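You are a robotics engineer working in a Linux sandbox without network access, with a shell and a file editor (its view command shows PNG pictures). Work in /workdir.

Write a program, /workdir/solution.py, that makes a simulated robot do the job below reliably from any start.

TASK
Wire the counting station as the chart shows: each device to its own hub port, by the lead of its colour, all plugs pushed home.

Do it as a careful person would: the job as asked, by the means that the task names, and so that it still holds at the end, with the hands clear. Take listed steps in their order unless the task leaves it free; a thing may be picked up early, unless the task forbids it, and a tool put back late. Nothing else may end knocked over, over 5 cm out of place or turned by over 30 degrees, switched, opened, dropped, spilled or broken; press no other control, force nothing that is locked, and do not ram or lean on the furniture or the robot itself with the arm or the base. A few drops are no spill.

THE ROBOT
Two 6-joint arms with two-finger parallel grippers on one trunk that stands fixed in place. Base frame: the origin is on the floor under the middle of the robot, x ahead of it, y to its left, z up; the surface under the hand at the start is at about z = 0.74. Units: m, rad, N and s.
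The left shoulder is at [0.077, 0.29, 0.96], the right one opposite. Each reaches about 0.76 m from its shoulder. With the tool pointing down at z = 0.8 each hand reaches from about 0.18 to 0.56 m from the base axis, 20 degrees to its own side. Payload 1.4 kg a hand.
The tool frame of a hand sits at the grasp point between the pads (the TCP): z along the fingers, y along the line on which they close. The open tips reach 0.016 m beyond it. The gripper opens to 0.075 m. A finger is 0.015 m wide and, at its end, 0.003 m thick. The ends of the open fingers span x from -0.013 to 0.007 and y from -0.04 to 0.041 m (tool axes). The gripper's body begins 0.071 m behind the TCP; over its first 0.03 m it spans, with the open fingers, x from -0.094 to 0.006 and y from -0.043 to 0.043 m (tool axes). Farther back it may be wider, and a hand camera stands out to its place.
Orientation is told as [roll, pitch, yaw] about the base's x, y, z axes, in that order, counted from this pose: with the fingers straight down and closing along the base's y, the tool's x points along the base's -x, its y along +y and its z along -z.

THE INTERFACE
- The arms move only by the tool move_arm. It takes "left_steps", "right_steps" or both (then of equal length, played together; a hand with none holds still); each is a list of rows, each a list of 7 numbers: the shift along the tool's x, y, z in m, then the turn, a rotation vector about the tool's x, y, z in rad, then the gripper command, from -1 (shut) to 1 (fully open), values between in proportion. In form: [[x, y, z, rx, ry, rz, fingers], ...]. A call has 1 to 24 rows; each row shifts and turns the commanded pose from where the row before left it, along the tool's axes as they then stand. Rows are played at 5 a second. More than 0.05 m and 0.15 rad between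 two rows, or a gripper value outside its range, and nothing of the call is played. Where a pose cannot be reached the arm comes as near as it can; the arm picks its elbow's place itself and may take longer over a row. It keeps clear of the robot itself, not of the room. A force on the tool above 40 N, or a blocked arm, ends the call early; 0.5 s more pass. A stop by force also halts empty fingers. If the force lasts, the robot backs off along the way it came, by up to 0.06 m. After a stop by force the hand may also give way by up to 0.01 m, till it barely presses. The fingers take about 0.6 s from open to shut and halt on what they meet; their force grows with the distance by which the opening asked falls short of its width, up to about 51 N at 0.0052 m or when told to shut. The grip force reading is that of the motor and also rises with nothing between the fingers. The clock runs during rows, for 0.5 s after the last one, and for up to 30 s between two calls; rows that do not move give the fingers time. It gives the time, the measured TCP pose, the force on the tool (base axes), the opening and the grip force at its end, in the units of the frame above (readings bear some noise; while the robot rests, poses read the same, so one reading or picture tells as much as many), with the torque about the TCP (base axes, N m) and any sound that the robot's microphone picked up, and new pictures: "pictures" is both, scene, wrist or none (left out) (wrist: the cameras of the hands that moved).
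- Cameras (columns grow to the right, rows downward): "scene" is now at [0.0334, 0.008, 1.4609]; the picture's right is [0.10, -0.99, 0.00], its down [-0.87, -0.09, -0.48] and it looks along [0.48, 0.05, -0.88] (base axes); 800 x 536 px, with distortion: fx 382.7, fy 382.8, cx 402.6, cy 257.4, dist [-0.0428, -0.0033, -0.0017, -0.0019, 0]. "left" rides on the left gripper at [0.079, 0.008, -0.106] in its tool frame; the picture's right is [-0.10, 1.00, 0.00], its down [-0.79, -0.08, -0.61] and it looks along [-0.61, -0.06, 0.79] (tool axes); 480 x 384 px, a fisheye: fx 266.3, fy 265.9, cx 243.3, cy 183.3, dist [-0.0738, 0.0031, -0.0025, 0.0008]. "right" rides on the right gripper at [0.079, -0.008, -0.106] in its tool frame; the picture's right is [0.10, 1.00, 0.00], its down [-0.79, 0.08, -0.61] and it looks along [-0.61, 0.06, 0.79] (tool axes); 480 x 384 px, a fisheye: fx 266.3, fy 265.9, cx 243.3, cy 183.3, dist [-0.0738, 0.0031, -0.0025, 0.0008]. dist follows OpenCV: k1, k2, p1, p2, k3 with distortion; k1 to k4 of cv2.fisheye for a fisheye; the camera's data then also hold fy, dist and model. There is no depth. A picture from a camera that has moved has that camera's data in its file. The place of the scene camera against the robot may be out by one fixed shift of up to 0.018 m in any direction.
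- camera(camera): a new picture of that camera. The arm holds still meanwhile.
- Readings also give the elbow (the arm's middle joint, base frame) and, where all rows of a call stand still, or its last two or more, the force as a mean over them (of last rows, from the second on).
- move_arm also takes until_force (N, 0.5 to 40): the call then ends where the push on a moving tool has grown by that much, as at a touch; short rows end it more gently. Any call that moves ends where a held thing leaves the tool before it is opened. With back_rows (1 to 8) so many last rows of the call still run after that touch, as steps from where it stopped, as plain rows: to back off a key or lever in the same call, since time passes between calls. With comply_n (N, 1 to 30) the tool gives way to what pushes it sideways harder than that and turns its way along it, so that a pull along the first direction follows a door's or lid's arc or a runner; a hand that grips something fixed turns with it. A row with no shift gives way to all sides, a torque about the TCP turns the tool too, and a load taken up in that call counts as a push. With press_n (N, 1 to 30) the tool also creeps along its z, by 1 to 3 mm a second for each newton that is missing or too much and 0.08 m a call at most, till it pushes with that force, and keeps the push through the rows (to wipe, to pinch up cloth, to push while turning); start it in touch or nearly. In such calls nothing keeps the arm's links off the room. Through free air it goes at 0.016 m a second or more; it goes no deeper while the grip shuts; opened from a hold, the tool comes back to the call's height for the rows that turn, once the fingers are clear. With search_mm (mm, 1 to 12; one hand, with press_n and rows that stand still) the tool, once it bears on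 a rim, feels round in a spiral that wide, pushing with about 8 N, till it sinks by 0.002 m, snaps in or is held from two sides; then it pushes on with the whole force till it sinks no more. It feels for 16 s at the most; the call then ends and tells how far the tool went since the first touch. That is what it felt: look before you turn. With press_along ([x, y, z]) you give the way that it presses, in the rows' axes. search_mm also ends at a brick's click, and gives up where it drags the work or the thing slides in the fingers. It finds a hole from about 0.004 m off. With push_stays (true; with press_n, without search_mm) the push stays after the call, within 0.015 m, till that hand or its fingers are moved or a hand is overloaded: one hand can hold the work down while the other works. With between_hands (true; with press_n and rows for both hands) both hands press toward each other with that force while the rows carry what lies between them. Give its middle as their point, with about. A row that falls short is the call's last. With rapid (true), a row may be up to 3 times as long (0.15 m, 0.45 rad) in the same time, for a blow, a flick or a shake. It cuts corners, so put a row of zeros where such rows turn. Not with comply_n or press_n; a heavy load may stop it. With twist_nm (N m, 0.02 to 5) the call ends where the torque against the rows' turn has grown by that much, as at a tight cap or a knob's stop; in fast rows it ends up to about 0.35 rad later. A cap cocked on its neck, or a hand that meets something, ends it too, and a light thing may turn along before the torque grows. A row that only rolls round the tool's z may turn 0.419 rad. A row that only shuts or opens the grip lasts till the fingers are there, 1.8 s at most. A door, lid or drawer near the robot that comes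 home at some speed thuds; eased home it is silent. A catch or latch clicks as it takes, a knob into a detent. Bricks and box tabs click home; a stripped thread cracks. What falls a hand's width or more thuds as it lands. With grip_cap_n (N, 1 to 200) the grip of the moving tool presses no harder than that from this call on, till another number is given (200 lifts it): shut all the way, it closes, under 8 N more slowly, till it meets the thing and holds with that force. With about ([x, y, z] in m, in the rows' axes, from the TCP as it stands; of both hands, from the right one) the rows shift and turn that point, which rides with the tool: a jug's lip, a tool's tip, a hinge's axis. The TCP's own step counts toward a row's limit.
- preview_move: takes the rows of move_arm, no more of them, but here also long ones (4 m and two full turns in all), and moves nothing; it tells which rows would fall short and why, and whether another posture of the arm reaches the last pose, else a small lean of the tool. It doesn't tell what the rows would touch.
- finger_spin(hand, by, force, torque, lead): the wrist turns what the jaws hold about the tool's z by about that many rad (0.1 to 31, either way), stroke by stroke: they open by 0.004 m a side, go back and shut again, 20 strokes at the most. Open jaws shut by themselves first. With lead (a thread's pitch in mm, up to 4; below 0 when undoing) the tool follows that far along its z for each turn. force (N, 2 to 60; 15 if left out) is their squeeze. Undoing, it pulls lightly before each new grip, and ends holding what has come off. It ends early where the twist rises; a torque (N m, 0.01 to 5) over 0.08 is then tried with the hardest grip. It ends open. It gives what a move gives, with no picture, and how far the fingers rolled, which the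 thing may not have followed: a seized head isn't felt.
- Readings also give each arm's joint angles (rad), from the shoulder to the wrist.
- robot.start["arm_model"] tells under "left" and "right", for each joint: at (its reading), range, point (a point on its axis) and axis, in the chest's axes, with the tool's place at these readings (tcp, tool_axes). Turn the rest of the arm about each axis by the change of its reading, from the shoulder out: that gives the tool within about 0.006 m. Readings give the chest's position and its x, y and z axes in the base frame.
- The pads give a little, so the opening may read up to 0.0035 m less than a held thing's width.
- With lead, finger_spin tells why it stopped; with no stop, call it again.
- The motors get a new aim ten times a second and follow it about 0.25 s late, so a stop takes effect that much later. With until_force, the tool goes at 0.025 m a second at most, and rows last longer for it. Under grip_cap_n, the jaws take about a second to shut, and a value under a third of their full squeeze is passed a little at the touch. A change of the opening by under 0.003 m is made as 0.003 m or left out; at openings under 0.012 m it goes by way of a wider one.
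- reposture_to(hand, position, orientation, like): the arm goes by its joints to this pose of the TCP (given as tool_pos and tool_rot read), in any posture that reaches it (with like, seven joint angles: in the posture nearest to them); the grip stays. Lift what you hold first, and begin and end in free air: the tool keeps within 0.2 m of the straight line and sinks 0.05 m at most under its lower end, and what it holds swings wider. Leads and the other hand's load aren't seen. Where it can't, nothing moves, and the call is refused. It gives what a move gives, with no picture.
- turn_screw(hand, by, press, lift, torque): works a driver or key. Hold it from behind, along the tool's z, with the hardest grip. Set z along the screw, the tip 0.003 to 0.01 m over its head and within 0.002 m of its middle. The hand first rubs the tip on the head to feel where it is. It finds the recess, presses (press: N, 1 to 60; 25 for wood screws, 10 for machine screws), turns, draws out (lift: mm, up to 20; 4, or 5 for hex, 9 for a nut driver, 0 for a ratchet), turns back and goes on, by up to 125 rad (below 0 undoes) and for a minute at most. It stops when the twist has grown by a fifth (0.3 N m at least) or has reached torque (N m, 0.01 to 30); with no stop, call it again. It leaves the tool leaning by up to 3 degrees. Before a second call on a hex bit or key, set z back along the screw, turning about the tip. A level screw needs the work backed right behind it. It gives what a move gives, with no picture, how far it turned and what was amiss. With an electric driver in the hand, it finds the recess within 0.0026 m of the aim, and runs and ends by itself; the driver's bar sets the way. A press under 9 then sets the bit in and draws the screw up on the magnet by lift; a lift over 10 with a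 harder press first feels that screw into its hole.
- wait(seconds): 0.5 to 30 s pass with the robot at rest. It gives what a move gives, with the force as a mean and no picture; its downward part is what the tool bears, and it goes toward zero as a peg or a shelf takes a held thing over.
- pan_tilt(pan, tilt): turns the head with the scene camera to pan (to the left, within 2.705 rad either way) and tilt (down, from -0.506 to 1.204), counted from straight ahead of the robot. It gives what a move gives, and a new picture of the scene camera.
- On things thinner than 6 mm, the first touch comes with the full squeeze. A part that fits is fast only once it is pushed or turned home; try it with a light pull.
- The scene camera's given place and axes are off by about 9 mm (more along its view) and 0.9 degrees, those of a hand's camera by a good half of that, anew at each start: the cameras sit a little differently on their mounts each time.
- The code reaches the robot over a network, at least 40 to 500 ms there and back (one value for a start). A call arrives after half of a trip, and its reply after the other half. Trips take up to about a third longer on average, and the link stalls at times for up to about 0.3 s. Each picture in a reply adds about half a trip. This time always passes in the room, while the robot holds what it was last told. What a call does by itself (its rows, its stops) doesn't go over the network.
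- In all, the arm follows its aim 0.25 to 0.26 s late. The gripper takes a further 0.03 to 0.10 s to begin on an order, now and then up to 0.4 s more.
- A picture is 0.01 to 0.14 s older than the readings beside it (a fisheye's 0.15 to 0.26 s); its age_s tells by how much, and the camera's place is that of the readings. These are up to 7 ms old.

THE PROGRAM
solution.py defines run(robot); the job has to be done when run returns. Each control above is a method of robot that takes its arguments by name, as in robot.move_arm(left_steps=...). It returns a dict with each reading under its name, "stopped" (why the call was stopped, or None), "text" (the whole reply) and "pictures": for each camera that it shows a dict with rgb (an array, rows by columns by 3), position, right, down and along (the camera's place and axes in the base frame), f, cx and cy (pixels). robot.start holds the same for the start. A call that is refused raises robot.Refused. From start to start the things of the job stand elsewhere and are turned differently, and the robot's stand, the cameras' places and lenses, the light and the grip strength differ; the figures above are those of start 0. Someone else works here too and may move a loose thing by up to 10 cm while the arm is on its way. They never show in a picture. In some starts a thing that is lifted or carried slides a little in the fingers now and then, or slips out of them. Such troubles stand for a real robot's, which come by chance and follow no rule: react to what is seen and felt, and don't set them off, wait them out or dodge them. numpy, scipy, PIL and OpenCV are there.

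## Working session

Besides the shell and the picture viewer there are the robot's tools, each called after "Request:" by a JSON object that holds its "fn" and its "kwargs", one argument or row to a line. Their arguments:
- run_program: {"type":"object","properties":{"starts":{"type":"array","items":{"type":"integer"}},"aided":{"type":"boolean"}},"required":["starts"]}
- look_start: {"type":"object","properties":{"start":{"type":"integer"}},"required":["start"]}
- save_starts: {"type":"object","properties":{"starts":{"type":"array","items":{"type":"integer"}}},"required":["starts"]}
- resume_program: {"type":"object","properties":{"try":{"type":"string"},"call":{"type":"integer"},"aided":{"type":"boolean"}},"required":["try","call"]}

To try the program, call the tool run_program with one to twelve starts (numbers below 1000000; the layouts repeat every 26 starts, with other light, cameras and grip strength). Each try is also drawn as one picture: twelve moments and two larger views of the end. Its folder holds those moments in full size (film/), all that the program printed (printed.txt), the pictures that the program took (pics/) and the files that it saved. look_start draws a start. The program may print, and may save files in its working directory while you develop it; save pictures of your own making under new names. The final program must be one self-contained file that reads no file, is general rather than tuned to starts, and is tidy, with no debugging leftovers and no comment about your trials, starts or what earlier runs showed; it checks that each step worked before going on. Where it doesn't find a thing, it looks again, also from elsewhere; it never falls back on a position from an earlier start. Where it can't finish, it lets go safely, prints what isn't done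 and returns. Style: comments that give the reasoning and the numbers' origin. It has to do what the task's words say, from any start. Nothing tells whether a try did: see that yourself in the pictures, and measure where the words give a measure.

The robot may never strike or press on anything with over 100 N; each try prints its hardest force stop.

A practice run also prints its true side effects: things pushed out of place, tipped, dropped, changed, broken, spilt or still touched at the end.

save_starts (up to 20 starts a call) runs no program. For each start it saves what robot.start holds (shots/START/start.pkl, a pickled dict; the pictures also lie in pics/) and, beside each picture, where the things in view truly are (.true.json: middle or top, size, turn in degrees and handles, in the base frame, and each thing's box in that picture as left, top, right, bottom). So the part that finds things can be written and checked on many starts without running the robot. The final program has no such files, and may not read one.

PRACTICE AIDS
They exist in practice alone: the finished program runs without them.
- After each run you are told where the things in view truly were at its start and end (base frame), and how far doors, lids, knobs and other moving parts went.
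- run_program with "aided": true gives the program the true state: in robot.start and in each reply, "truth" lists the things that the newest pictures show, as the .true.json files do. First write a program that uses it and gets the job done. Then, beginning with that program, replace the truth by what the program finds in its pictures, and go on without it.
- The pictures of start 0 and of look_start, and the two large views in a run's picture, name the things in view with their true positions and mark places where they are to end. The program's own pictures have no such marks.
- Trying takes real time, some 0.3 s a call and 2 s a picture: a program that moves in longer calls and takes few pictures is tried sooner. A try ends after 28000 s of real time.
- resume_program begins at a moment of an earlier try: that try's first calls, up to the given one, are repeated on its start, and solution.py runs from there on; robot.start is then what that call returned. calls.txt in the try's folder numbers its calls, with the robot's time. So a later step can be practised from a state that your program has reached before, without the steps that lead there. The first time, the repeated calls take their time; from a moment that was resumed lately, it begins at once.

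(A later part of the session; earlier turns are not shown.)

```bash
cd /workdir; ls -R runs/003_start0; cut -c1-600 runs/003_start0/printed.txt; cat runs/003_start0/calls.txt | cut -c1-200
```

```text
runs/003_start0:
calls.txt
film
film.png
log.pkl
pics
printed.txt
solution.py

runs/003_start0/film:
00_0s.png
01_5s.png
02_5s.png
03_10s.png
04_15s.png
05_21s.png
06_21s.png
07_27s.png
08_32s.png
09_34s.png
10_34s.png
11_35s.png

runs/003_start0/pics:
000_left.json
000_left.png
000_right.json
000_right.png
000_scene.json
000_scene.png
002_scene.json
002_scene.png
004_left.json
004_left.png
007_left.json
007_left.png
009_left.json
009_left.png
009_scene.json
009_scene.png
013_right.json
013_right.png
015_right.json
015_right.png
018_right.json
018_right.png
021_right.json
021_right.png
021_scene.json
021_scene.png
/workdir/runs/003_start0 ['.link', 'solution.py', 'printed.txt', 'pics'] True
left to [0.25 0.45 0.98] -> [-0.0035 -0.0012  0.0011] [0.003, 0.003, 0.0] [0.3, -0.2, -0.6] None 2.6
right to [ 0.25 -0.45  0.98] -> [-0.0015  0.     -0.0008] [-0.005, 0.007, -0.003] [0.1, 0.4, -0.6] None 5.2
t: 5.2
left_tool_pos: [0.2471, 0.4483, 0.9813]
left_tool_rot: [0.005, 0.004, -0.003]
left_force: [0.7, -0.3, -0.1]
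left_ft_torque: [-0.02, 0.01, -0.03]
left_width: 0.075
left_finger_force: 0.0
left_joint angles: [-0.565, 0.009, 0.0, 1.812, 1.321, 1.578, -0.569]
left_elbow: [0.079, 0.3121, 1.2241]
right_tool_pos: [0.2485, -0.45, 0.9792]
right_tool_rot: [-0.005, 0.007, -0.003]
right_force: [0.1, 0.4, -0.6]
right_ft_torque: [0.0, -0.02, -0.03]
right_width: 0.075
right_finger_force: 0.0
right_joint angles: [-0.569, 0.021, 0.0, 1.81, 1.314, 1.578, -0.565]
right_elbow: [0.081, -0.3141, 1.224]
right joints allow a turn about the tool's z of: [2.793, -1.396]
chest position: [-0.0001, -0.0002, 0.9599]
chest axes: [[1.0, 0.0, 0.0], [0.0, 1.0, 0.0], [0.0, 0.0, 1.0]]
head pan, tilt: [0.099, 1.072]
[{'name': 'green lead', 'centre': [0.471, 0.413, 0.744], 'corners': [[0.506, 0.507, 0.742], [0.414, 0.306, 0.745], [0.432, 0.304, 0.744], [0.532, 0.488, 0.742]], 'top_z': 0.752}, {'name': 'green flat plug', 'centre': [0.395, 0.313, 0.745], 'size': [0.017, 0.01, 0.046], 'yaw': 71.0, 'tilt': 90, 'foot_top_z': [0.74, 0.749]}, {'name': 'green barrel plug', 'centre': [0.41, 0.359, 0.745], 'size': [0.011, 0.011, 0.046], 'yaw': 71.0, 'tilt': 90, 'foot_top_z': [0.74, 0.751]}, {'name': 'blue lead', 'centre': [0.368, -0.11, 0.742], 'corners': [[0.393, -0.039, 0.745], [0.345, -0.039, 0.745], [0.348, -0.1
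left to [0.36 0.28 0.88] -> [0.0006 0.0005 0.0029] [0.0, -0.457, -0.003] [-0.5, 0.1, 0.7] None 7.3
left to [0.4  0.28 0.8 ] -> [-0.002  -0.0005 -0.0012] [0.002, -0.449, -0.004] [-0.2, -0.1, 0.2] None 8.7
left to [0.36 0.17 0.88] -> [-0.0019  0.0008 -0.0015] [0.006, -0.441, -0.007] [-0.7, 0.3, -0.8] None 10.4
left to [0.4  0.17 0.8 ] -> [-0.0032  0.0003  0.0009] [0.007, -0.447, -0.004] [0.4, 0.6, -0.8] None 11.8
left to [0.36 0.03 0.88] -> [-0.0012  0.0006  0.0007] [0.002, -0.447, -0.005] [-0.4, 0.2, -0.2] None 13.7
left to [0.4  0.03 0.8 ] -> [-0.0021  0.001   0.0036] [0.002, -0.454, -0.002] [-0.6, -0.3, -0.1] None 15.1
t: 15.1
left_tool_pos: [0.3979, 0.031, 0.8036]
left_tool_rot: [0.002, -0.454, -0.002]
left_force: [-0.6, -0.3, -0.1]
left_ft_torque: [0.02, 0.02, -0.02]
left_width: 0.075
left_finger_force: 0.0
left_joint angles: [0.724, 0.6, 0.0, 1.782, 0.412, 1.868, 0.67]
left_elbow: [0.1869, 0.1879, 1.178]
right_tool_pos: [0.2488, -0.4501, 0.9793]
right_tool_rot: [-0.005, 0.005, -0.006]
right_force: [0.6, 0.4, -0.1]
right_ft_torque: [-0.03, 0.01, -0.02]
right_width: 0.075
right_finger_force: 0.1
right_joint angles: [-0.569, 0.021, 0.0, 1.808, 1.314, 1.578, -0.565]
right_elbow: [0.081, -0.3141, 1.224]
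left joints allow a turn about the tool's z of: [2.793, -1.396]
chest position: [-0.0001, -0.0002, 0.9599]
chest axes: [[1.0, 0.0, 0.0], [0.0, 1.0, 0.0], [0.0, 0.0, 1.0]]
head pan, tilt: [0.099, 1.072]
[{'name': 'green lead', 'centre': [0.471, 0.413, 0.744], 'corners': [[0.506, 0.507, 0.742], [0.414, 0.306, 0.745], [0.432, 0.304, 0.744], [0.532, 0.488, 0.742]], 'top_z': 0.752}, {'name': 'green flat plug', 'centre': [0.395, 0.313, 0.745], 'size': [0.017, 0.01, 0.046], 'yaw': 71.0, 'tilt': 90, 'foot_top_z': [0.74, 0.749]}, {'name': 'green barrel plug', 'centre': [0.41, 0.359, 0.745], 'size': [0.011, 0.011, 0.046], 'yaw': 71.0, 'tilt': 90, 'foot_top_z': [0.74, 0.751]}, {'name': 'blue lead', 'centre': [0.368, -0.11, 0.742], 'corners': [[0.393, -0.039, 0.745], [0.345, -0.039, 0.745], [0.348, -0.1
left to [0.25 0.45 0.98] -> [-0.0001 -0.0018  0.0001] [0.005, -0.004, 0.004] [-0.7, -0.5, -1.5] None 18.6
right to [ 0.36 -0.28  0.88] -> [-0.0012 -0.0001  0.0023] [0.005, -0.45, 0.002] [-0.5, -1.2, 0.1] None 20.6
right to [ 0.42 -0.28  0.78] -> [-0.0026  0.0012  0.0019] [0.003, -0.443, -0.002] [-0.3, -0.6, 0.9] None 22.1
right to [ 0.36 -0.15  0.88] -> [-0.0004 -0.0009 -0.0029] [0.002, -0.438, 0.005] [0.0, 0.0, 0.0] None 23.9
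right to [ 0.42 -0.15  0.78] -> [-0.0044  0.      0.0011] [-0.003, -0.44, 0.002] [-0.2, -0.2, 0.6] None 25.4
right to [ 0.36 -0.02  0.88] -> [-0.0014 -0.0013  0.0028] [0.002, -0.448, 0.0] [-0.9, -0.9, -0.1] None 27.2
right to [ 0.42 -0.02  0.78] -> [-0.0025 -0.0011  0.0013] [-0.002, -0.45, -0.003] [-0.8, -0.8, 0.6] None 28.6
right to [ 0.345 -0.018  0.83 ] -> [-0.0012 -0.0027 -0.0035] [0.003, -0.442, 1.562] [0.3, 0.6, 0.0] None 32.3
right to [ 0.345 -0.018  0.77 ] -> [ 0.0012 -0.0008  0.0045] [-0.007, -0.448, 1.569] [0.4, -0.1, 0.8] None 33.5
right to [ 0.345 -0.018  0.9  ] -> [-0.0014 -0.0018 -0.0039] [0.003, -0.442, 1.569] [-0.1, -0.1, -0.8] None 35.3
1 2.6 s move_arm
2 5.2 s move_arm
3 7.3 s move_arm
4 8.7 s move_arm
5 10.4 s move_arm
6 11.8 s move_arm
7 13.7 s move_arm
8 15.1 s move_arm
9 18.6 s move_arm
10 20.6 s move_arm
11 22.1 s move_arm
12 23.9 s move_arm
13 25.4 s move_arm
14 27.2 s move_arm
15 28.6 s move_arm
16 32.3 s move_arm
17 33.5 s move_arm
18 35.3 s move_arm
```

View /workdir/runs/003_start0/film.png

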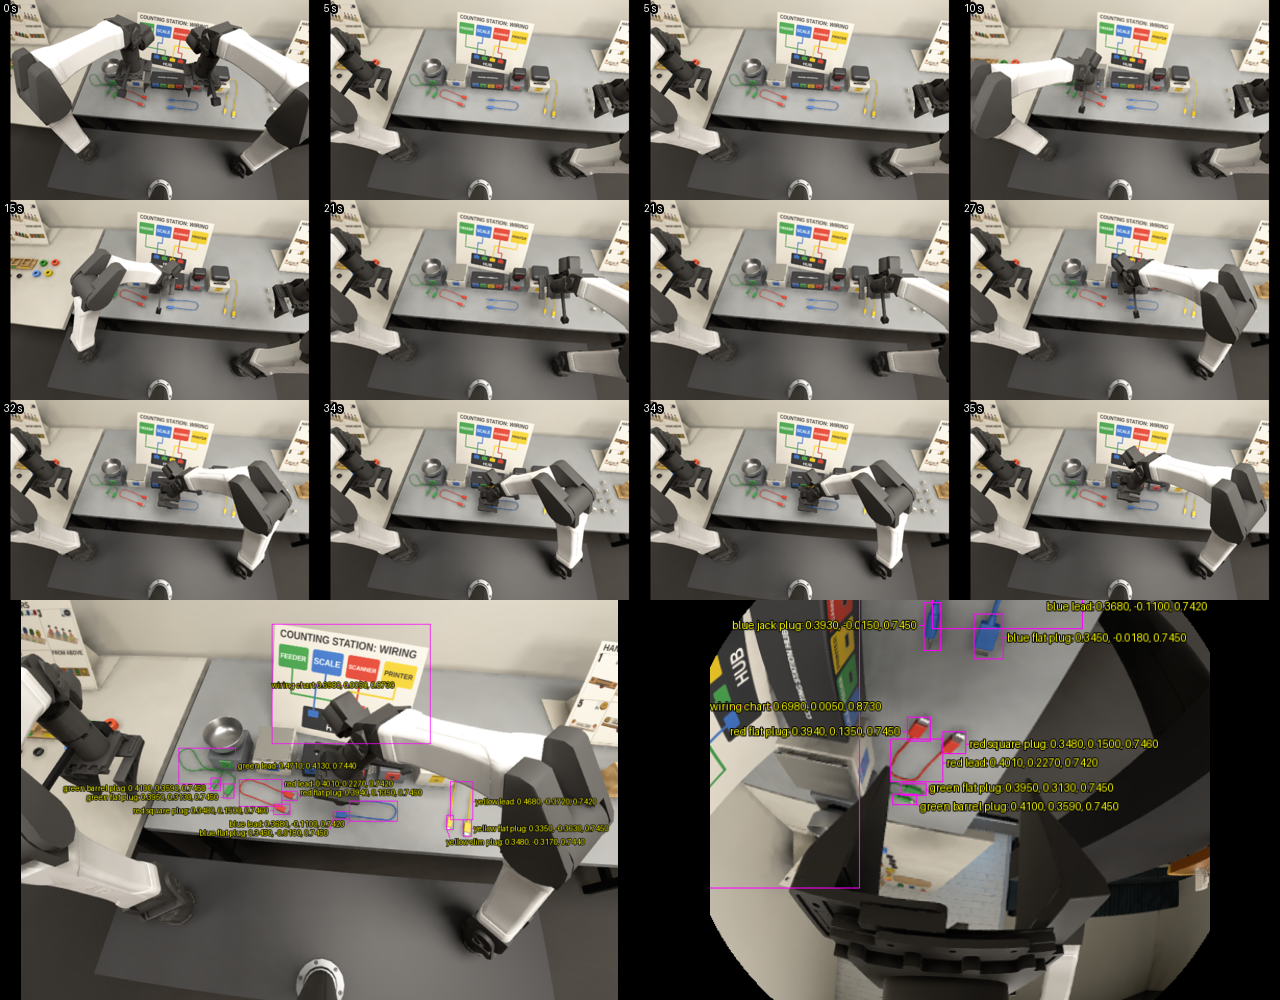

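```bash
cd /workdir; python3 -c "
import cv2,numpy as np
P='runs/003_start0/pics/'
ims=[cv2.imread(P+n+'.png')[::-1,::-1] for n in ['004_left','007_left','009_left','013_right','015_right','018_right']]
ims=[cv2.resize(i[100:384,80:400],None,fx=2,fy=2,interpolation=cv2.INTER_CUBIC) for i in ims]
cv2.imwrite('tmp/m.png',np.vstack([np.hstack(ims[:3]),np.hstack(ims[3:])]))
a=cv2.resize(cv2.imread(P+'002_scene.png')[130:350,180:640],None,fx=3,fy=3,interpolation=cv2.INTER_CUBIC)
cv2.imwrite('tmp/a.png',a)
cv2.imwrite('tmp/b.png',cv2.resize(cv2.imread(P+'021_right.png')[::-1,::-1],None,fx=2,fy=2,interpolation=cv2.INTER_CUBIC))
"
```

```text
(no output)
```

View /workdir/tmp/m.png

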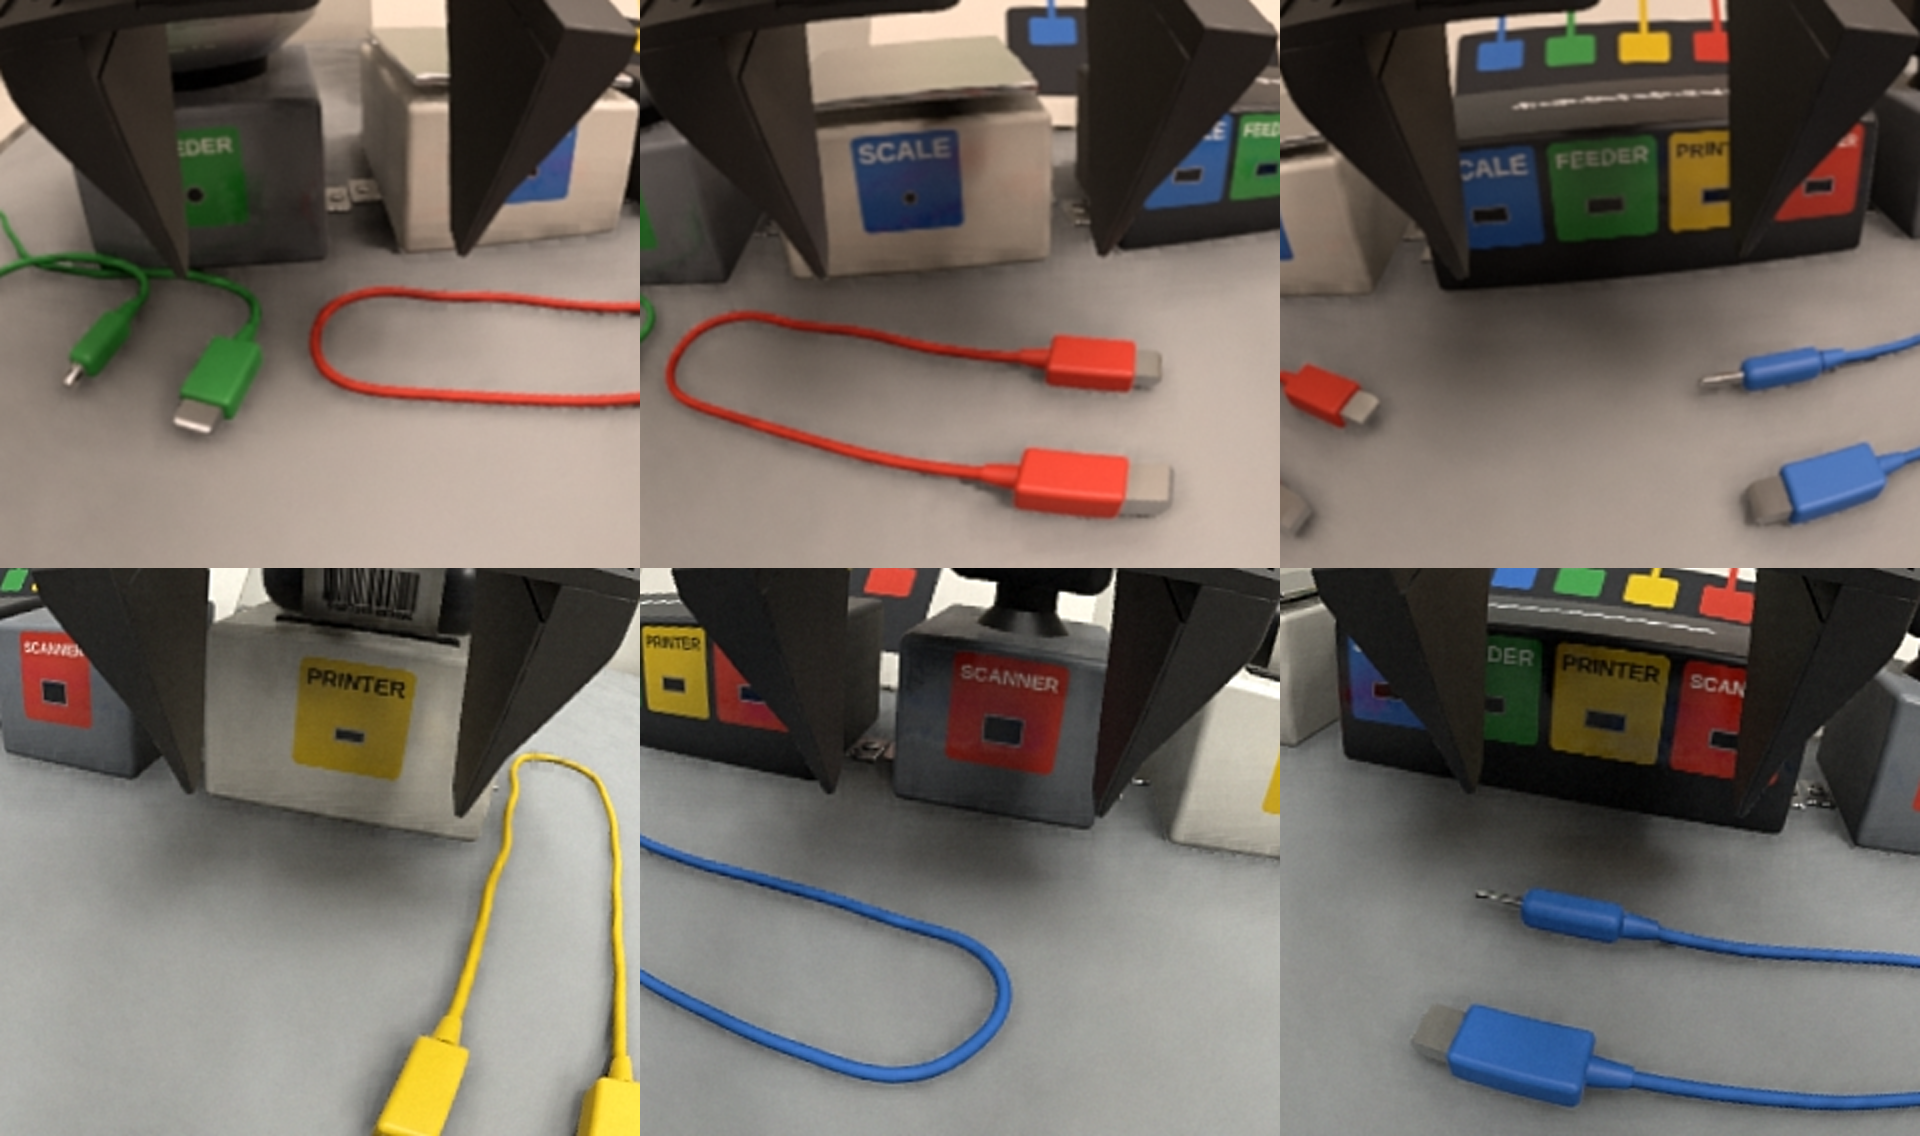

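View /workdir/tmp/a.png

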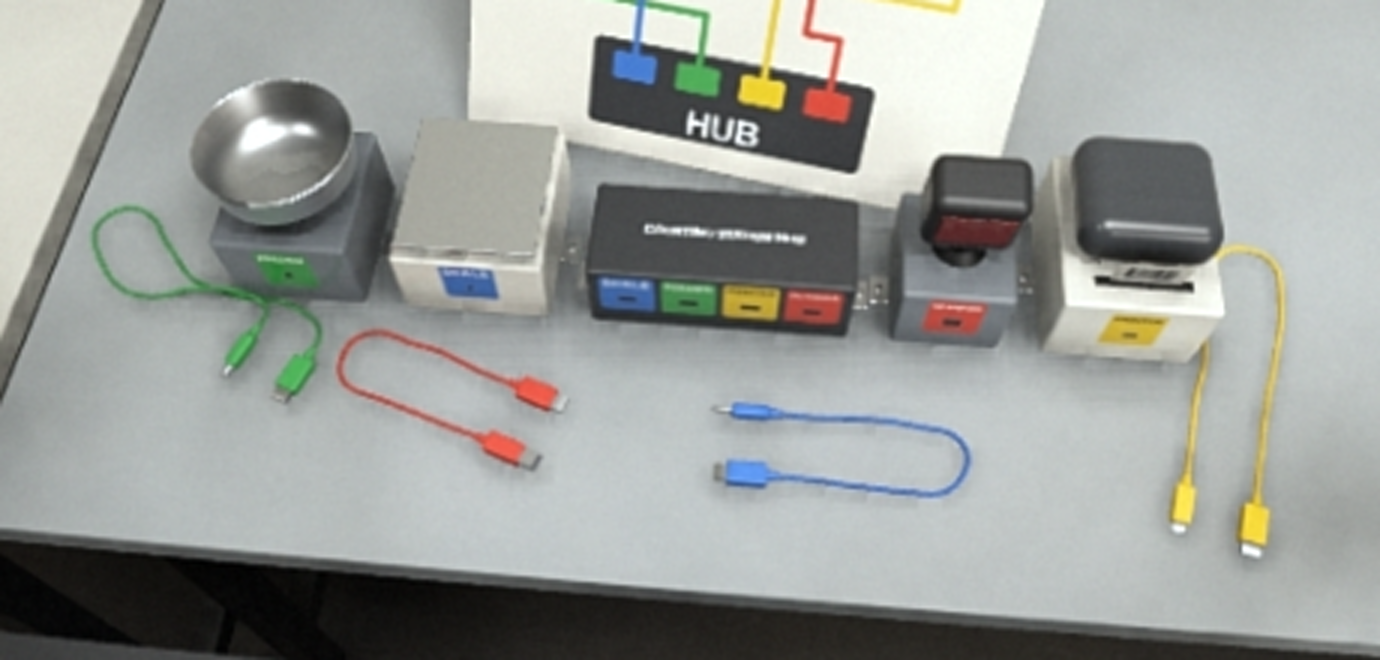

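View /workdir/tmp/b.png

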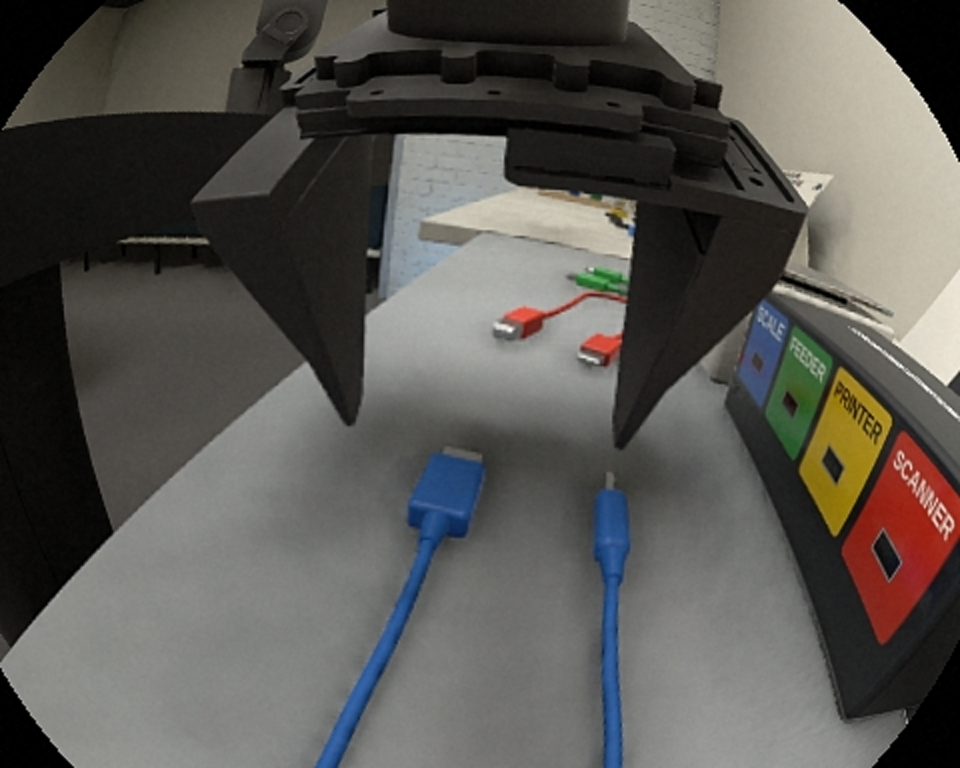

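```bash
cd /workdir; mkdir -p dev; cat > dev/lib0.py <<'EOF'
import numpy as np, cv2, pickle
from scipy.spatial.transform import Rotation as Rot
R0=np.diag([-1.,1,-1])
def rpy(r,p,y): return Rot.from_euler('xyz',[r,p,y]).as_matrix()@R0
def expm(v): return cv2.Rodrigues(np.asarray(v,float))[0]
def logm(R): return Rot.from_matrix(R).as_rotvec()
def T(R,p):
    M=np.eye(4);M[:3,:3]=R;M[:3,3]=p;return M
def inv(M): return T(M[:3,:3].T,-M[:3,:3].T@M[:3,3])
IDX=[0,1,3,4,5,6]
class Kin:
    def __init__(s,start,h):
        m=start['arm_model'][h]
        s.at=np.array(m['at'])[IDX]; s.rng=np.array(m['range'])[IDX]
        c=np.array([0,0,0.96])
        s.pt=np.array(m['point'])[IDX]+c; s.ax=np.array(m['axis'])[IDX]; s.ax/=np.linalg.norm(s.ax,axis=1)[:,None]
        s.M=T(Rot.from_matrix(np.array(m['tool_axes']).T).as_matrix(),np.array(m['tcp'])+c)
    def fk(s,q,jac=False):
        A=np.eye(4);W=[];P=[]
        for i in range(6):
            W.append(A[:3,:3]@s.ax[i]);P.append(A[:3,:3]@s.pt[i]+A[:3,3])
            R=expm(s.ax[i]*(q[i]-s.at[i])); A=A@T(R,s.pt[i]-R@s.pt[i])
        A=A@s.M
        if not jac: return A
        W=np.array(W);P=np.array(P)
        return A,np.vstack([np.cross(W,A[:3,3]-P).T,W.T]),W,P
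    def ik(s,G,q=None):
        q=s.at.copy() if q is None else q.copy()
        for it in range(60):
            A,J,_,_=s.fk(q,True)
            e=np.r_[G[:3,3]-A[:3,3],logm(G[:3,:3]@A[:3,:3].T)]
            if np.abs(e).max()<1e-4: break
            d=np.linalg.solve(J.T@J+1e-5*np.eye(6),J.T@e); d*=min(1,0.4/np.abs(d).max())
            q=np.clip(q+d,s.rng[:,0],s.rng[:,1])
        return q,np.linalg.norm(e[:3]),np.linalg.norm(e[3:])
def campose(p):
    return T(Rot.from_matrix(np.array([p['right'],p['down'],p['along']]).T).as_matrix(),np.array(p['position']))
def proj(p,X):
    X=np.asarray(X,float);d=p['dist']
    if p['model']=='fisheye':
        r=np.hypot(X[...,0],X[...,1])+1e-12;t=np.arctan2(r,X[...,2]);t2=t*t
        k=t*(1+t2*(d[0]+t2*(d[1]+t2*(d[2]+t2*d[3]))))/r
        u,v=X[...,0]*k,X[...,1]*k
    else:
        x,y=X[...,0]/X[...,2],X[...,1]/X[...,2];r2=x*x+y*y;k=1+r2*(d[0]+r2*(d[1]+r2*d[4]))
        u=x*k+2*d[2]*x*y+d[3]*(r2+2*x*x);v=y*k+d[2]*(r2+2*y*y)+2*d[3]*x*y
    return np.stack([p['f']*u+p['cx'],p['fy']*v+p['cy']],-1)
def rays(p,uv):
    uv=np.asarray(uv,float).reshape(-1,1,2);K=np.array([[p['f'],0,p['cx']],[0,p['fy'],p['cy']],[0,0,1]])
    n=(cv2.fisheye.undistortPoints(uv,K,np.array(p['dist'],float)) if p['model']=='fisheye' else cv2.undistortPoints(uv,K,np.array(p['dist'],float))).reshape(-1,2)
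    v=np.c_[n,np.ones(len(n))];return v/np.linalg.norm(v,axis=1)[:,None]
def tf(M,X): return np.asarray(X)@M[:3,:3].T+M[:3,3]
class Bot:
    def __init__(s,robot):
        s.robot=robot;s.log=[];s.r=robot.start
        s.cmd={h:(np.array(robot.start[h+'_tool_pos']),rpy(*robot.start[h+'_tool_rot'])) for h in ('left','right')}
        s.g={h:min(1,robot.start[h+'_width']/0.0375-1) for h in ('left','right')}
    def go(s,h,p,R=None,g=None,pics='none',step=0.04,still=1,**kw):
        p0,Ra=s.cmd[h]; p=np.array(p,float); R=Ra if R is None else R
        g=s.g[h] if g is None else g; s.g[h]=g
        rv=logm(Ra.T@R)
        n=int(max(1,np.ceil(np.linalg.norm(p-p0)/step),np.ceil(np.linalg.norm(rv)/0.13)))
        rows=[];Rc=Ra
        for i in range(n):
            rows.append(list(Rc.T@(p-p0)/n)+list(rv/n)+[g]); Rc=Rc@expm(rv/n)
        rows+=[[0]*6+[g]]*still
        while len(rows)>24:
            s.robot.move_arm(**{h+'_steps':rows[:20]},**kw);rows=rows[20:]
        r=s.robot.move_arm(**{h+'_steps':rows},pictures=pics,**kw)
        s.cmd[h]=(p,R)
        print(h,'to',p.round(4),'->',np.round(np.array(r[h+'_tool_pos'])-p,4),r[h+'_tool_rot'],r[h+'_force'],r[h+'_width'],r['stopped'],r['t'])
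        r['cmd']=dict(s.cmd);s.log.append(r);s.r=r
        return r
    def save(s): pickle.dump((s.robot.start,s.log),open('log.pkl','wb'))
EOF
cat > tmp/reach.py <<'EOF'
import sys; sys.path.insert(0,'/workdir/dev')
from lib0 import *
st=pickle.load(open('shots/0/start.pkl','rb'))
k=Kin(st,'left')
log=pickle.load(open('runs/003_start0/log.pkl','rb'))
for r in log[:9]:
    A=k.fk(np.array(r['left_joint angles'])[IDX]); print((A[:3,3]-r['left_tool_pos']).round(4),logm(A[:3,:3]@rpy(*r['left_tool_rot']).T).round(3))
for pitch in (-0.6,0):
  for pos in [(0.3,0.05),(0.35,0.15),(0.4,0.0),(0.46,-0.06),(0.55,-0.06),(0.4,0.4),(0.33,0.3),(0.45,0.45),(0.55,0.45),(0.35,-0.15)]:
    ok=[]
    for yaw in range(-180,180,10):
        q,e,er=k.ik(T(rpy(0,pitch,np.radians(yaw)),[*pos,0.75]))
        ok.append('#' if e<1e-3 and er<1e-2 else '.')
    print(pitch,'%-14s'%str(pos),''.join(ok[:18]),''.join(ok[18:]))
EOF
python3 tmp/reach.py
```

```text
[-0.      0.0003  0.0001] [ 0.001  0.    -0.   ]
[ 0.0001 -0.0001 -0.    ] [ 0.001  0.    -0.001]
[-0.0005  0.     -0.0006] [ 0.001  0.002 -0.002]
[ 0.0001 -0.0002 -0.0003] [-0.001  0.002 -0.   ]
[-0.0002  0.0004 -0.0005] [0.    0.001 0.   ]
[-0.0003 -0.0006 -0.0003] [ 0.     0.001 -0.001]
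[ 0.     -0.     -0.0002] [-0.    -0.001 -0.002]
[-0.0001  0.0004 -0.0004] [0.003 0.001 0.001]
[-0.      0.0001  0.    ] [ 0.    -0.    -0.002]
-0.6 (0.3, 0.05)    ...############### ######............
-0.6 (0.35, 0.15)   .....############# ########..........
-0.6 (0.4, 0.0)     ....############## #######...........
-0.6 (0.46, -0.06)  ......############ #####.............
-0.6 (0.55, -0.06)  ..........######## #.................
-0.6 (0.4, 0.4)     ..........######## #############.....
-0.6 (0.33, 0.3)    ........########## ###########.......
-0.6 (0.45, 0.45)   ..........######## #############.....
-0.6 (0.55, 0.45)   ..........######## ############......
-0.6 (0.35, -0.15)  ....############## ###...............
0 (0.3, 0.05)    .################# ########..........
0 (0.35, 0.15)   ...############### ##########........
0 (0.4, 0.0)     ..################ #########.........
0 (0.46, -0.06)  ..###............. ......###.........
0 (0.55, -0.06)  .................. ..................
0 (0.4, 0.4)     ........########## ###############...
0 (0.33, 0.3)    ......############ #############.....
0 (0.45, 0.45)   ........########## ###############...
0 (0.55, 0.45)   ........######.... ........######....
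0 (0.35, -0.15)  .###.............. ....###...........
```

```bash
cd /workdir; cat > solution.py <<'EOF'
import sys; sys.path.insert(0,'/workdir/dev')
from lib0 import *
def run(robot):
    b=Bot(robot); rng=np.random.default_rng(1)
    b.go('left',[0.25,0.45,0.98],rpy(0,0,0))
    b.go('right',[0.25,-0.45,0.98],rpy(0,0,0),pics='scene')
    for h,s in (('left',1),('right',-1)):
        b.go(h,[0.33,0.3*s,0.9],rpy(0,-0.5,0),pics='wrist',still=2)
        for y in (0.32,0.18,0.06,-0.04):
            for (x,z,p,yw) in ((0.40,0.79,-0.6,0),(0.33,0.82,-0.45,0.6),(0.36,0.8,-0.55,-0.6),(0.42,0.785,-0.55,0.1),(0.38,0.87,-0.15,0.0)):
                b.go(h,[x,y*s+rng.uniform(-.02,.02),z],rpy(0,p,yw*s),pics='wrist',still=2)
        b.go(h,[0.33,0.0,0.8],rpy(0,-0.5,-1.5*s),pics='wrist',still=2)
        b.go(h,[0.33,0.15*s,0.8],rpy(0,-0.5,1.2*s),pics='wrist',still=2)
        b.go(h,[0.33,0.1*s,0.8],rpy(0,-0.6,0),pics='wrist',still=2)
        for g in (0.2,-0.5,-1): b.go(h,b.cmd[h][0],g=g,pics='wrist',still=3)
        b.go(h,[0.25,0.45*s,0.98],rpy(0,0,0),g=1)
    # side views of the left gripper
    b.go('left',[0.35,0.05,0.83],rpy(0,-0.6,0),g=-0.55)
    b.go('right',[0.35,-0.10,0.83],rpy(0,-0.75,1.57))
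    b.log.append(robot.camera(camera='right'))
    b.go('right',[0.33,-0.08,0.80],rpy(0,-0.85,1.4),pics='both')
    b.save()
EOF
```

```text
(no output)
```

Request:
{"fn": "run_program", "kwargs": {
  "starts": [0,3]
}}

```text
start 0: the program ran to its end; ended at 147 s after 62 calls; force stops 0; side effects: none; picture: runs/004_start0/film.png
truly, at the start (base frame, m): green lead middle [0.471, 0.413, 0.744]; green flat plug middle [0.395, 0.313, 0.745], turned 71.0 degrees; green barrel plug middle [0.41, 0.359, 0.745], turned 71.0 degrees; blue lead middle [0.368, -0.11, 0.742]; blue flat plug middle [0.345, -0.018, 0.745], turned 0.0 degrees; blue jack plug middle [0.393, -0.015, 0.745], turned 0.0 degrees; red lead middle [0.401, 0.227, 0.742]; red flat plug middle [0.394, 0.135, 0.745], turned 160.0 degrees; red square plug middle [0.348, 0.15, 0.746], turned 160.0 degrees; yellow lead middle [0.468, -0.372, 0.742]; yellow flat plug middle [0.335, -0.363, 0.745], turned 76.0 degrees; yellow slim plug middle [0.348, -0.317, 0.744], turned 76.0 degrees; wiring chart middle [0.698, 0.005, 0.873], turned -100.0 degrees
truly, at the end (base frame, m): green lead middle [0.471, 0.413, 0.744]; green flat plug middle [0.395, 0.313, 0.745], turned 71.0 degrees; green barrel plug middle [0.41, 0.359, 0.745], turned 71.0 degrees; blue lead middle [0.368, -0.11, 0.742]; blue flat plug middle [0.345, -0.018, 0.745], turned 0.0 degrees; blue jack plug middle [0.393, -0.015, 0.745], turned 0.0 degrees; red lead middle [0.401, 0.227, 0.742]; red flat plug middle [0.394, 0.135, 0.745], turned 160.0 degrees; red square plug middle [0.348, 0.15, 0.746], turned 160.0 degrees; yellow lead middle [0.468, -0.372, 0.742]; yellow flat plug middle [0.335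, -0.363, 0.745], turned 76.0 degrees; yellow slim plug middle [0.348, -0.317, 0.744], turned 76.0 degrees; wiring chart middle [0.698, 0.005, 0.873], turned -100.0 degrees
4, -0.3] 0.075 None 94.5
right to [ 0.38   -0.1612  0.87  ] -> [-0.0021 -0.0019  0.0017] [-0.003, -0.154, -0.003] [-0.7, -0.7, -0.6] 0.075 None 96.4
right to [ 0.4    -0.0594  0.79  ] -> [-0.0015  0.0017  0.0031] [0.005, -0.6, 0.005] [0.6, 0.2, 1.0] 0.075 None 98.2
right to [ 0.33   -0.0754  0.82  ] -> [-0.0015 -0.0026 -0.0029] [-0.01, -0.452, -0.592] [0.7, -1.1, -0.5] 0.075 None 100.3
right to [ 0.36   -0.0551  0.8   ] -> [-0.001   0.0014  0.0024] [0.003, -0.553, 0.599] [0.2, 0.0, 0.7] 0.075 None 103.4
right to [ 0.42   -0.0489  0.785 ] -> [-0.0011  0.0016  0.0009] [0.007, -0.551, -0.091] [0.4, 0.0, 0.2] 0.075 None 105.7
right to [ 0.38   -0.0555  0.87  ] -> [-0.0025  0.0001 -0.0024] [-0.007, -0.148, 0.002] [-0.3, -0.6, -0.3] 0.075 None 107.5
right to [0.4    0.0567 0.79  ] -> [-0.0032 -0.0028  0.0002] [-0.002, -0.592, 0.005] [-0.4, -0.5, 0.5] 0.075 None 109.4
right to [0.33   0.0216 0.82  ] -> [ 0.0013 -0.0018 -0.0032] [-0.009, -0.454, -0.595] [1.2, 1.0, -1.0] 0.075 None 111.5
right to [0.36   0.0411 0.8   ] -> [-0.0021  0.0014 -0.0006] [-0.001, -0.546, 0.604] [0.0, 0.0, 1.0] 0.075 None 114.5
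right to [0.42   0.0384 0.785 ] -> [-0.0034  0.0011  0.0022] [0.004, -0.546, -0.091] [0.3, -0.8, 0.3] 0.075 None 116.8
right to [0.38   0.0225 0.87  ] -> [-0.0025  0.0006  0.0014] [0.0, -0.152, -0.002] [-0.8, -1.0, -0.7] 0.075 None 118.7
right to [0.33 0.   0.8 ] -> [-0.0016  0.0007 -0.0011] [0.003, -0.49, 1.499] [1.6, 0.7, -0.5] 0.075 None 122.2
right to [ 0.33 -0.15  0.8 ] -> [-0.0006 -0.0006  0.0007] [0.002, -0.506, -1.185] [-1.1, -0.7, 0.9] 0.075 None 127.5
right to [ 0.33 -0.1   0.8 ] -> [-0.0006 -0.0012 -0.0004] [-0.007, -0.595, 0.002] [1.2, 0.3, 0.5] 0.075 None 130.5
right to [ 0.33 -0.1   0.8 ] -> [-0.001  -0.0005 -0.0001] [-0.004, -0.596, 0.005] [1.2, 0.5, -0.3] 0.0451 None 132.2
right to [ 0.33 -0.1   0.8 ] -> [-0.0013  0.      0.0001] [-0.004, -0.597, 0.007] [0.2, -0.4, -0.6] 0.0189 None 133.9
right to [ 0.33 -0.1   0.8 ] -> [-0.0012 -0.0009 -0.0001] [-0.007, -0.595, 0.005] [-0.2, 0.1, -1.3] 0.0 None 135.5
right to [ 0.25 -0.45  0.98] -> [ 0.001   0.0008 -0.0005] [0.004, -0.002, 0.004] [-0.9, 0.5, 0.2] 0.075 None 138.6
left to [0.35 0.05 0.83] -> [-0.0016  0.0004  0.0005] [0.004, -0.594, -0.009] [-0.7, 1.0, -0.3] 0.0165 None 141.6
right to [ 0.35 -0.1   0.83] -> [-0.003  -0.0007  0.0001] [0.009, -0.745, 1.564] [0.2, 0.5, 0.4] 0.075 None 145.2
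right to [ 0.33 -0.08  0.8 ] -> [0.0009 0.0018 0.0035] [-0.005, -0.854, 1.414] [-0.2, 0.5, -0.4] 0.075 None 146.6

start 3: the program ran to its end; ended at 156 s after 62 calls; force stops 0; side effects: none; picture: runs/004_start3/film.png
truly, at the start (base frame, m): green lead middle [0.515, 0.461, 0.742]; green flat plug middle [0.387, 0.405, 0.745], turned 104.0 degrees; green barrel plug middle [0.376, 0.452, 0.745], turned 104.0 degrees; blue lead middle [0.372, -0.198, 0.742]; blue flat plug middle [0.365, -0.103, 0.745], turned -10.0 degrees; blue jack plug middle [0.413, -0.11, 0.745], turned -10.0 degrees; red lead middle [0.398, 0.213, 0.742]; red flat plug middle [0.415, 0.123, 0.745], turned 176.0 degrees; red square plug middle [0.367, 0.125, 0.746], turned 176.0 degrees; yellow lead middle [0.55, -0.385, 0.742]; yellow flat plug middle [0.436, -0.454, 0.745], turned 111.0 degrees; yellow slim plug middle [0.42, -0.409, 0.744], turned 111.0 degrees; blank block middle [0.378, -0.591, 0.75], turned -13.0 degrees; figure five block middle [0.436, -0.591, 0.752], turned -84.0 degrees; letter f block middle [0.376, -0.649, 0.752], turned -78.0 degrees; letter r block middle [0.439, -0.644, 0.752], turned -76.0 degrees
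truly, at the end (base frame, m): green lead middle [0.515, 0.461, 0.742]; green flat plug middle [0.387, 0.405, 0.745], turned 104.0 degrees; green barrel plug middle [0.376, 0.452, 0.745], turned 104.0 degrees; blue lead middle [0.372, -0.198, 0.742]; blue flat plug middle [0.365, -0.103, 0.745], turned -10.0 degrees; blue jack plug middle [0.413, -0.11, 0.745], turned -10.0 degrees; red lead middle [0.398, 0.213, 0.742]; red flat plug middle [0.415, 0.123, 0.745], turned 176.0 degrees; red square plug middle [0.367, 0.125, 0.746], turned 176.0 degrees; yellow lead middle [0.55, -0.385, 0.742]; yellow flat plug middle [0.436, -0.454, 0.745], turned 111.0 degrees; yellow slim plug middle [0.42, -0.409, 0.744], turned 111.0 degrees; wiring chart middle [0.742, 0.1, 0.873], turned -84.0 degrees
3, -0.6, -0.5] 0.075 None 99.7
right to [ 0.38   -0.1612  0.87  ] -> [-0.0003 -0.0031  0.0007] [-0.002, -0.159, 0.002] [-0.2, -0.3, -0.2] 0.075 None 101.7
right to [ 0.4    -0.0594  0.79  ] -> [0.0021 0.0002 0.004 ] [0.01, -0.602, 0.002] [-1.2, 0.7, -0.3] 0.075 None 103.8
right to [ 0.33   -0.0754  0.82  ] -> [-0.0007 -0.001  -0.0016] [-0.007, -0.447, -0.594] [0.3, 0.9, -0.6] 0.075 None 106.0
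right to [ 0.36   -0.0551  0.8   ] -> [0.     0.0014 0.0029] [0.0, -0.553, 0.597] [-0.5, -0.3, -0.1] 0.075 None 109.3
right to [ 0.42   -0.0489  0.785 ] -> [0.     0.0004 0.0022] [0.005, -0.554, -0.092] [-0.9, -1.0, 0.1] 0.075 None 111.7
right to [ 0.38   -0.0555  0.87  ] -> [-0.0021 -0.0017 -0.0014] [-0.004, -0.147, -0.005] [-0.8, -1.2, -0.3] 0.075 None 113.8
right to [0.4    0.0567 0.79  ] -> [-0.0042 -0.0019  0.003 ] [-0.002, -0.588, 0.005] [-0.3, -0.5, -0.1] 0.075 None 115.8
right to [0.33   0.0216 0.82  ] -> [ 0.0014 -0.0009 -0.0019] [-0.008, -0.452, -0.59] [0.6, 1.5, 0.0] 0.075 None 118.1
right to [0.36   0.0411 0.8   ] -> [-0.0016 -0.0006 -0.0009] [-0.001, -0.539, 0.6] [-1.1, -0.3, -1.1] 0.075 None 121.3
right to [0.42   0.0384 0.785 ] -> [-0.0015  0.0019  0.0022] [0.014, -0.551, -0.096] [0.1, -0.4, 0.2] 0.075 None 123.8
right to [0.38   0.0225 0.87  ] -> [-0.0014  0.0002  0.0013] [0.007, -0.155, 0.002] [-0.9, -1.5, -0.6] 0.075 None 125.8
right to [0.33 0.   0.8 ] -> [-0.0029 -0.0007 -0.0013] [0.012, -0.49, 1.492] [0.1, -0.1, 0.4] 0.075 None 129.4
right to [ 0.33 -0.15  0.8 ] -> [-0.0006 -0.0001  0.002 ] [0.002, -0.501, -1.189] [-0.5, -0.2, 0.2] 0.075 None 134.9
right to [ 0.33 -0.1   0.8 ] -> [ 0.0007 -0.0013  0.    ] [-0.007, -0.594, 0.002] [0.3, 0.1, -0.7] 0.075 None 138.1
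right to [ 0.33 -0.1   0.8 ] -> [ 0.0003 -0.0012 -0.0006] [-0.003, -0.597, 0.0] [0.6, 1.2, 0.7] 0.0449 None 140.0
right to [ 0.33 -0.1   0.8 ] -> [ 0.0006 -0.0008 -0.0001] [-0.002, -0.599, 0.002] [0.2, 0.9, 0.8] 0.019 None 141.8
right to [ 0.33 -0.1   0.8 ] -> [ 0.0007 -0.0011 -0.0001] [-0.003, -0.599, 0.007] [0.0, 0.0, -1.2] 0.0 None 143.7
right to [ 0.25 -0.45  0.98] -> [ 0.0025  0.     -0.0007] [0.005, -0.002, 0.005] [-0.6, 0.6, -0.9] 0.075 None 146.9
left to [0.35 0.05 0.83] -> [-0.0029  0.0018  0.0016] [0.002, -0.595, -0.01] [0.5, 0.8, -0.4] 0.0172 None 150.1
right to [ 0.35 -0.1   0.83] -> [-0.0017 -0.0025 -0.0007] [0.007, -0.749, 1.566] [-0.7, -1.1, 0.8] 0.075 None 153.8
right to [ 0.33 -0.08  0.8 ] -> [0.0016 0.0003 0.0028] [-0.007, -0.855, 1.417] [0.0, -0.2, 0.7] 0.075 None 155.5
```

```bash
cd /workdir; python3 -c "
import cv2,numpy as np,pickle
st,log=pickle.load(open('runs/004_start0/log.pkl','rb'))
ims=[log[-2]['pictures']['right']['rgb'],log[-1]['pictures']['right']['rgb']]
ims=[cv2.resize(i[::-1,::-1,::-1],None,fx=2,fy=2,interpolation=cv2.INTER_CUBIC) for i in ims]
L=[r['pictures']['left']['rgb'] for r in log if 'left' in r['pictures']][-3:]
L=[cv2.resize(i[::-1,::-1,::-1][50:330,80:400],None,fx=2,fy=2,interpolation=cv2.INTER_CUBIC) for i in L]
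cv2.imwrite('tmp/m.png',np.vstack([np.hstack(ims),np.hstack(L)]))
print(log[-2].keys())
"
```

```text
dict_keys(['stopped', 'text', 'taken', 'pictures'])
```

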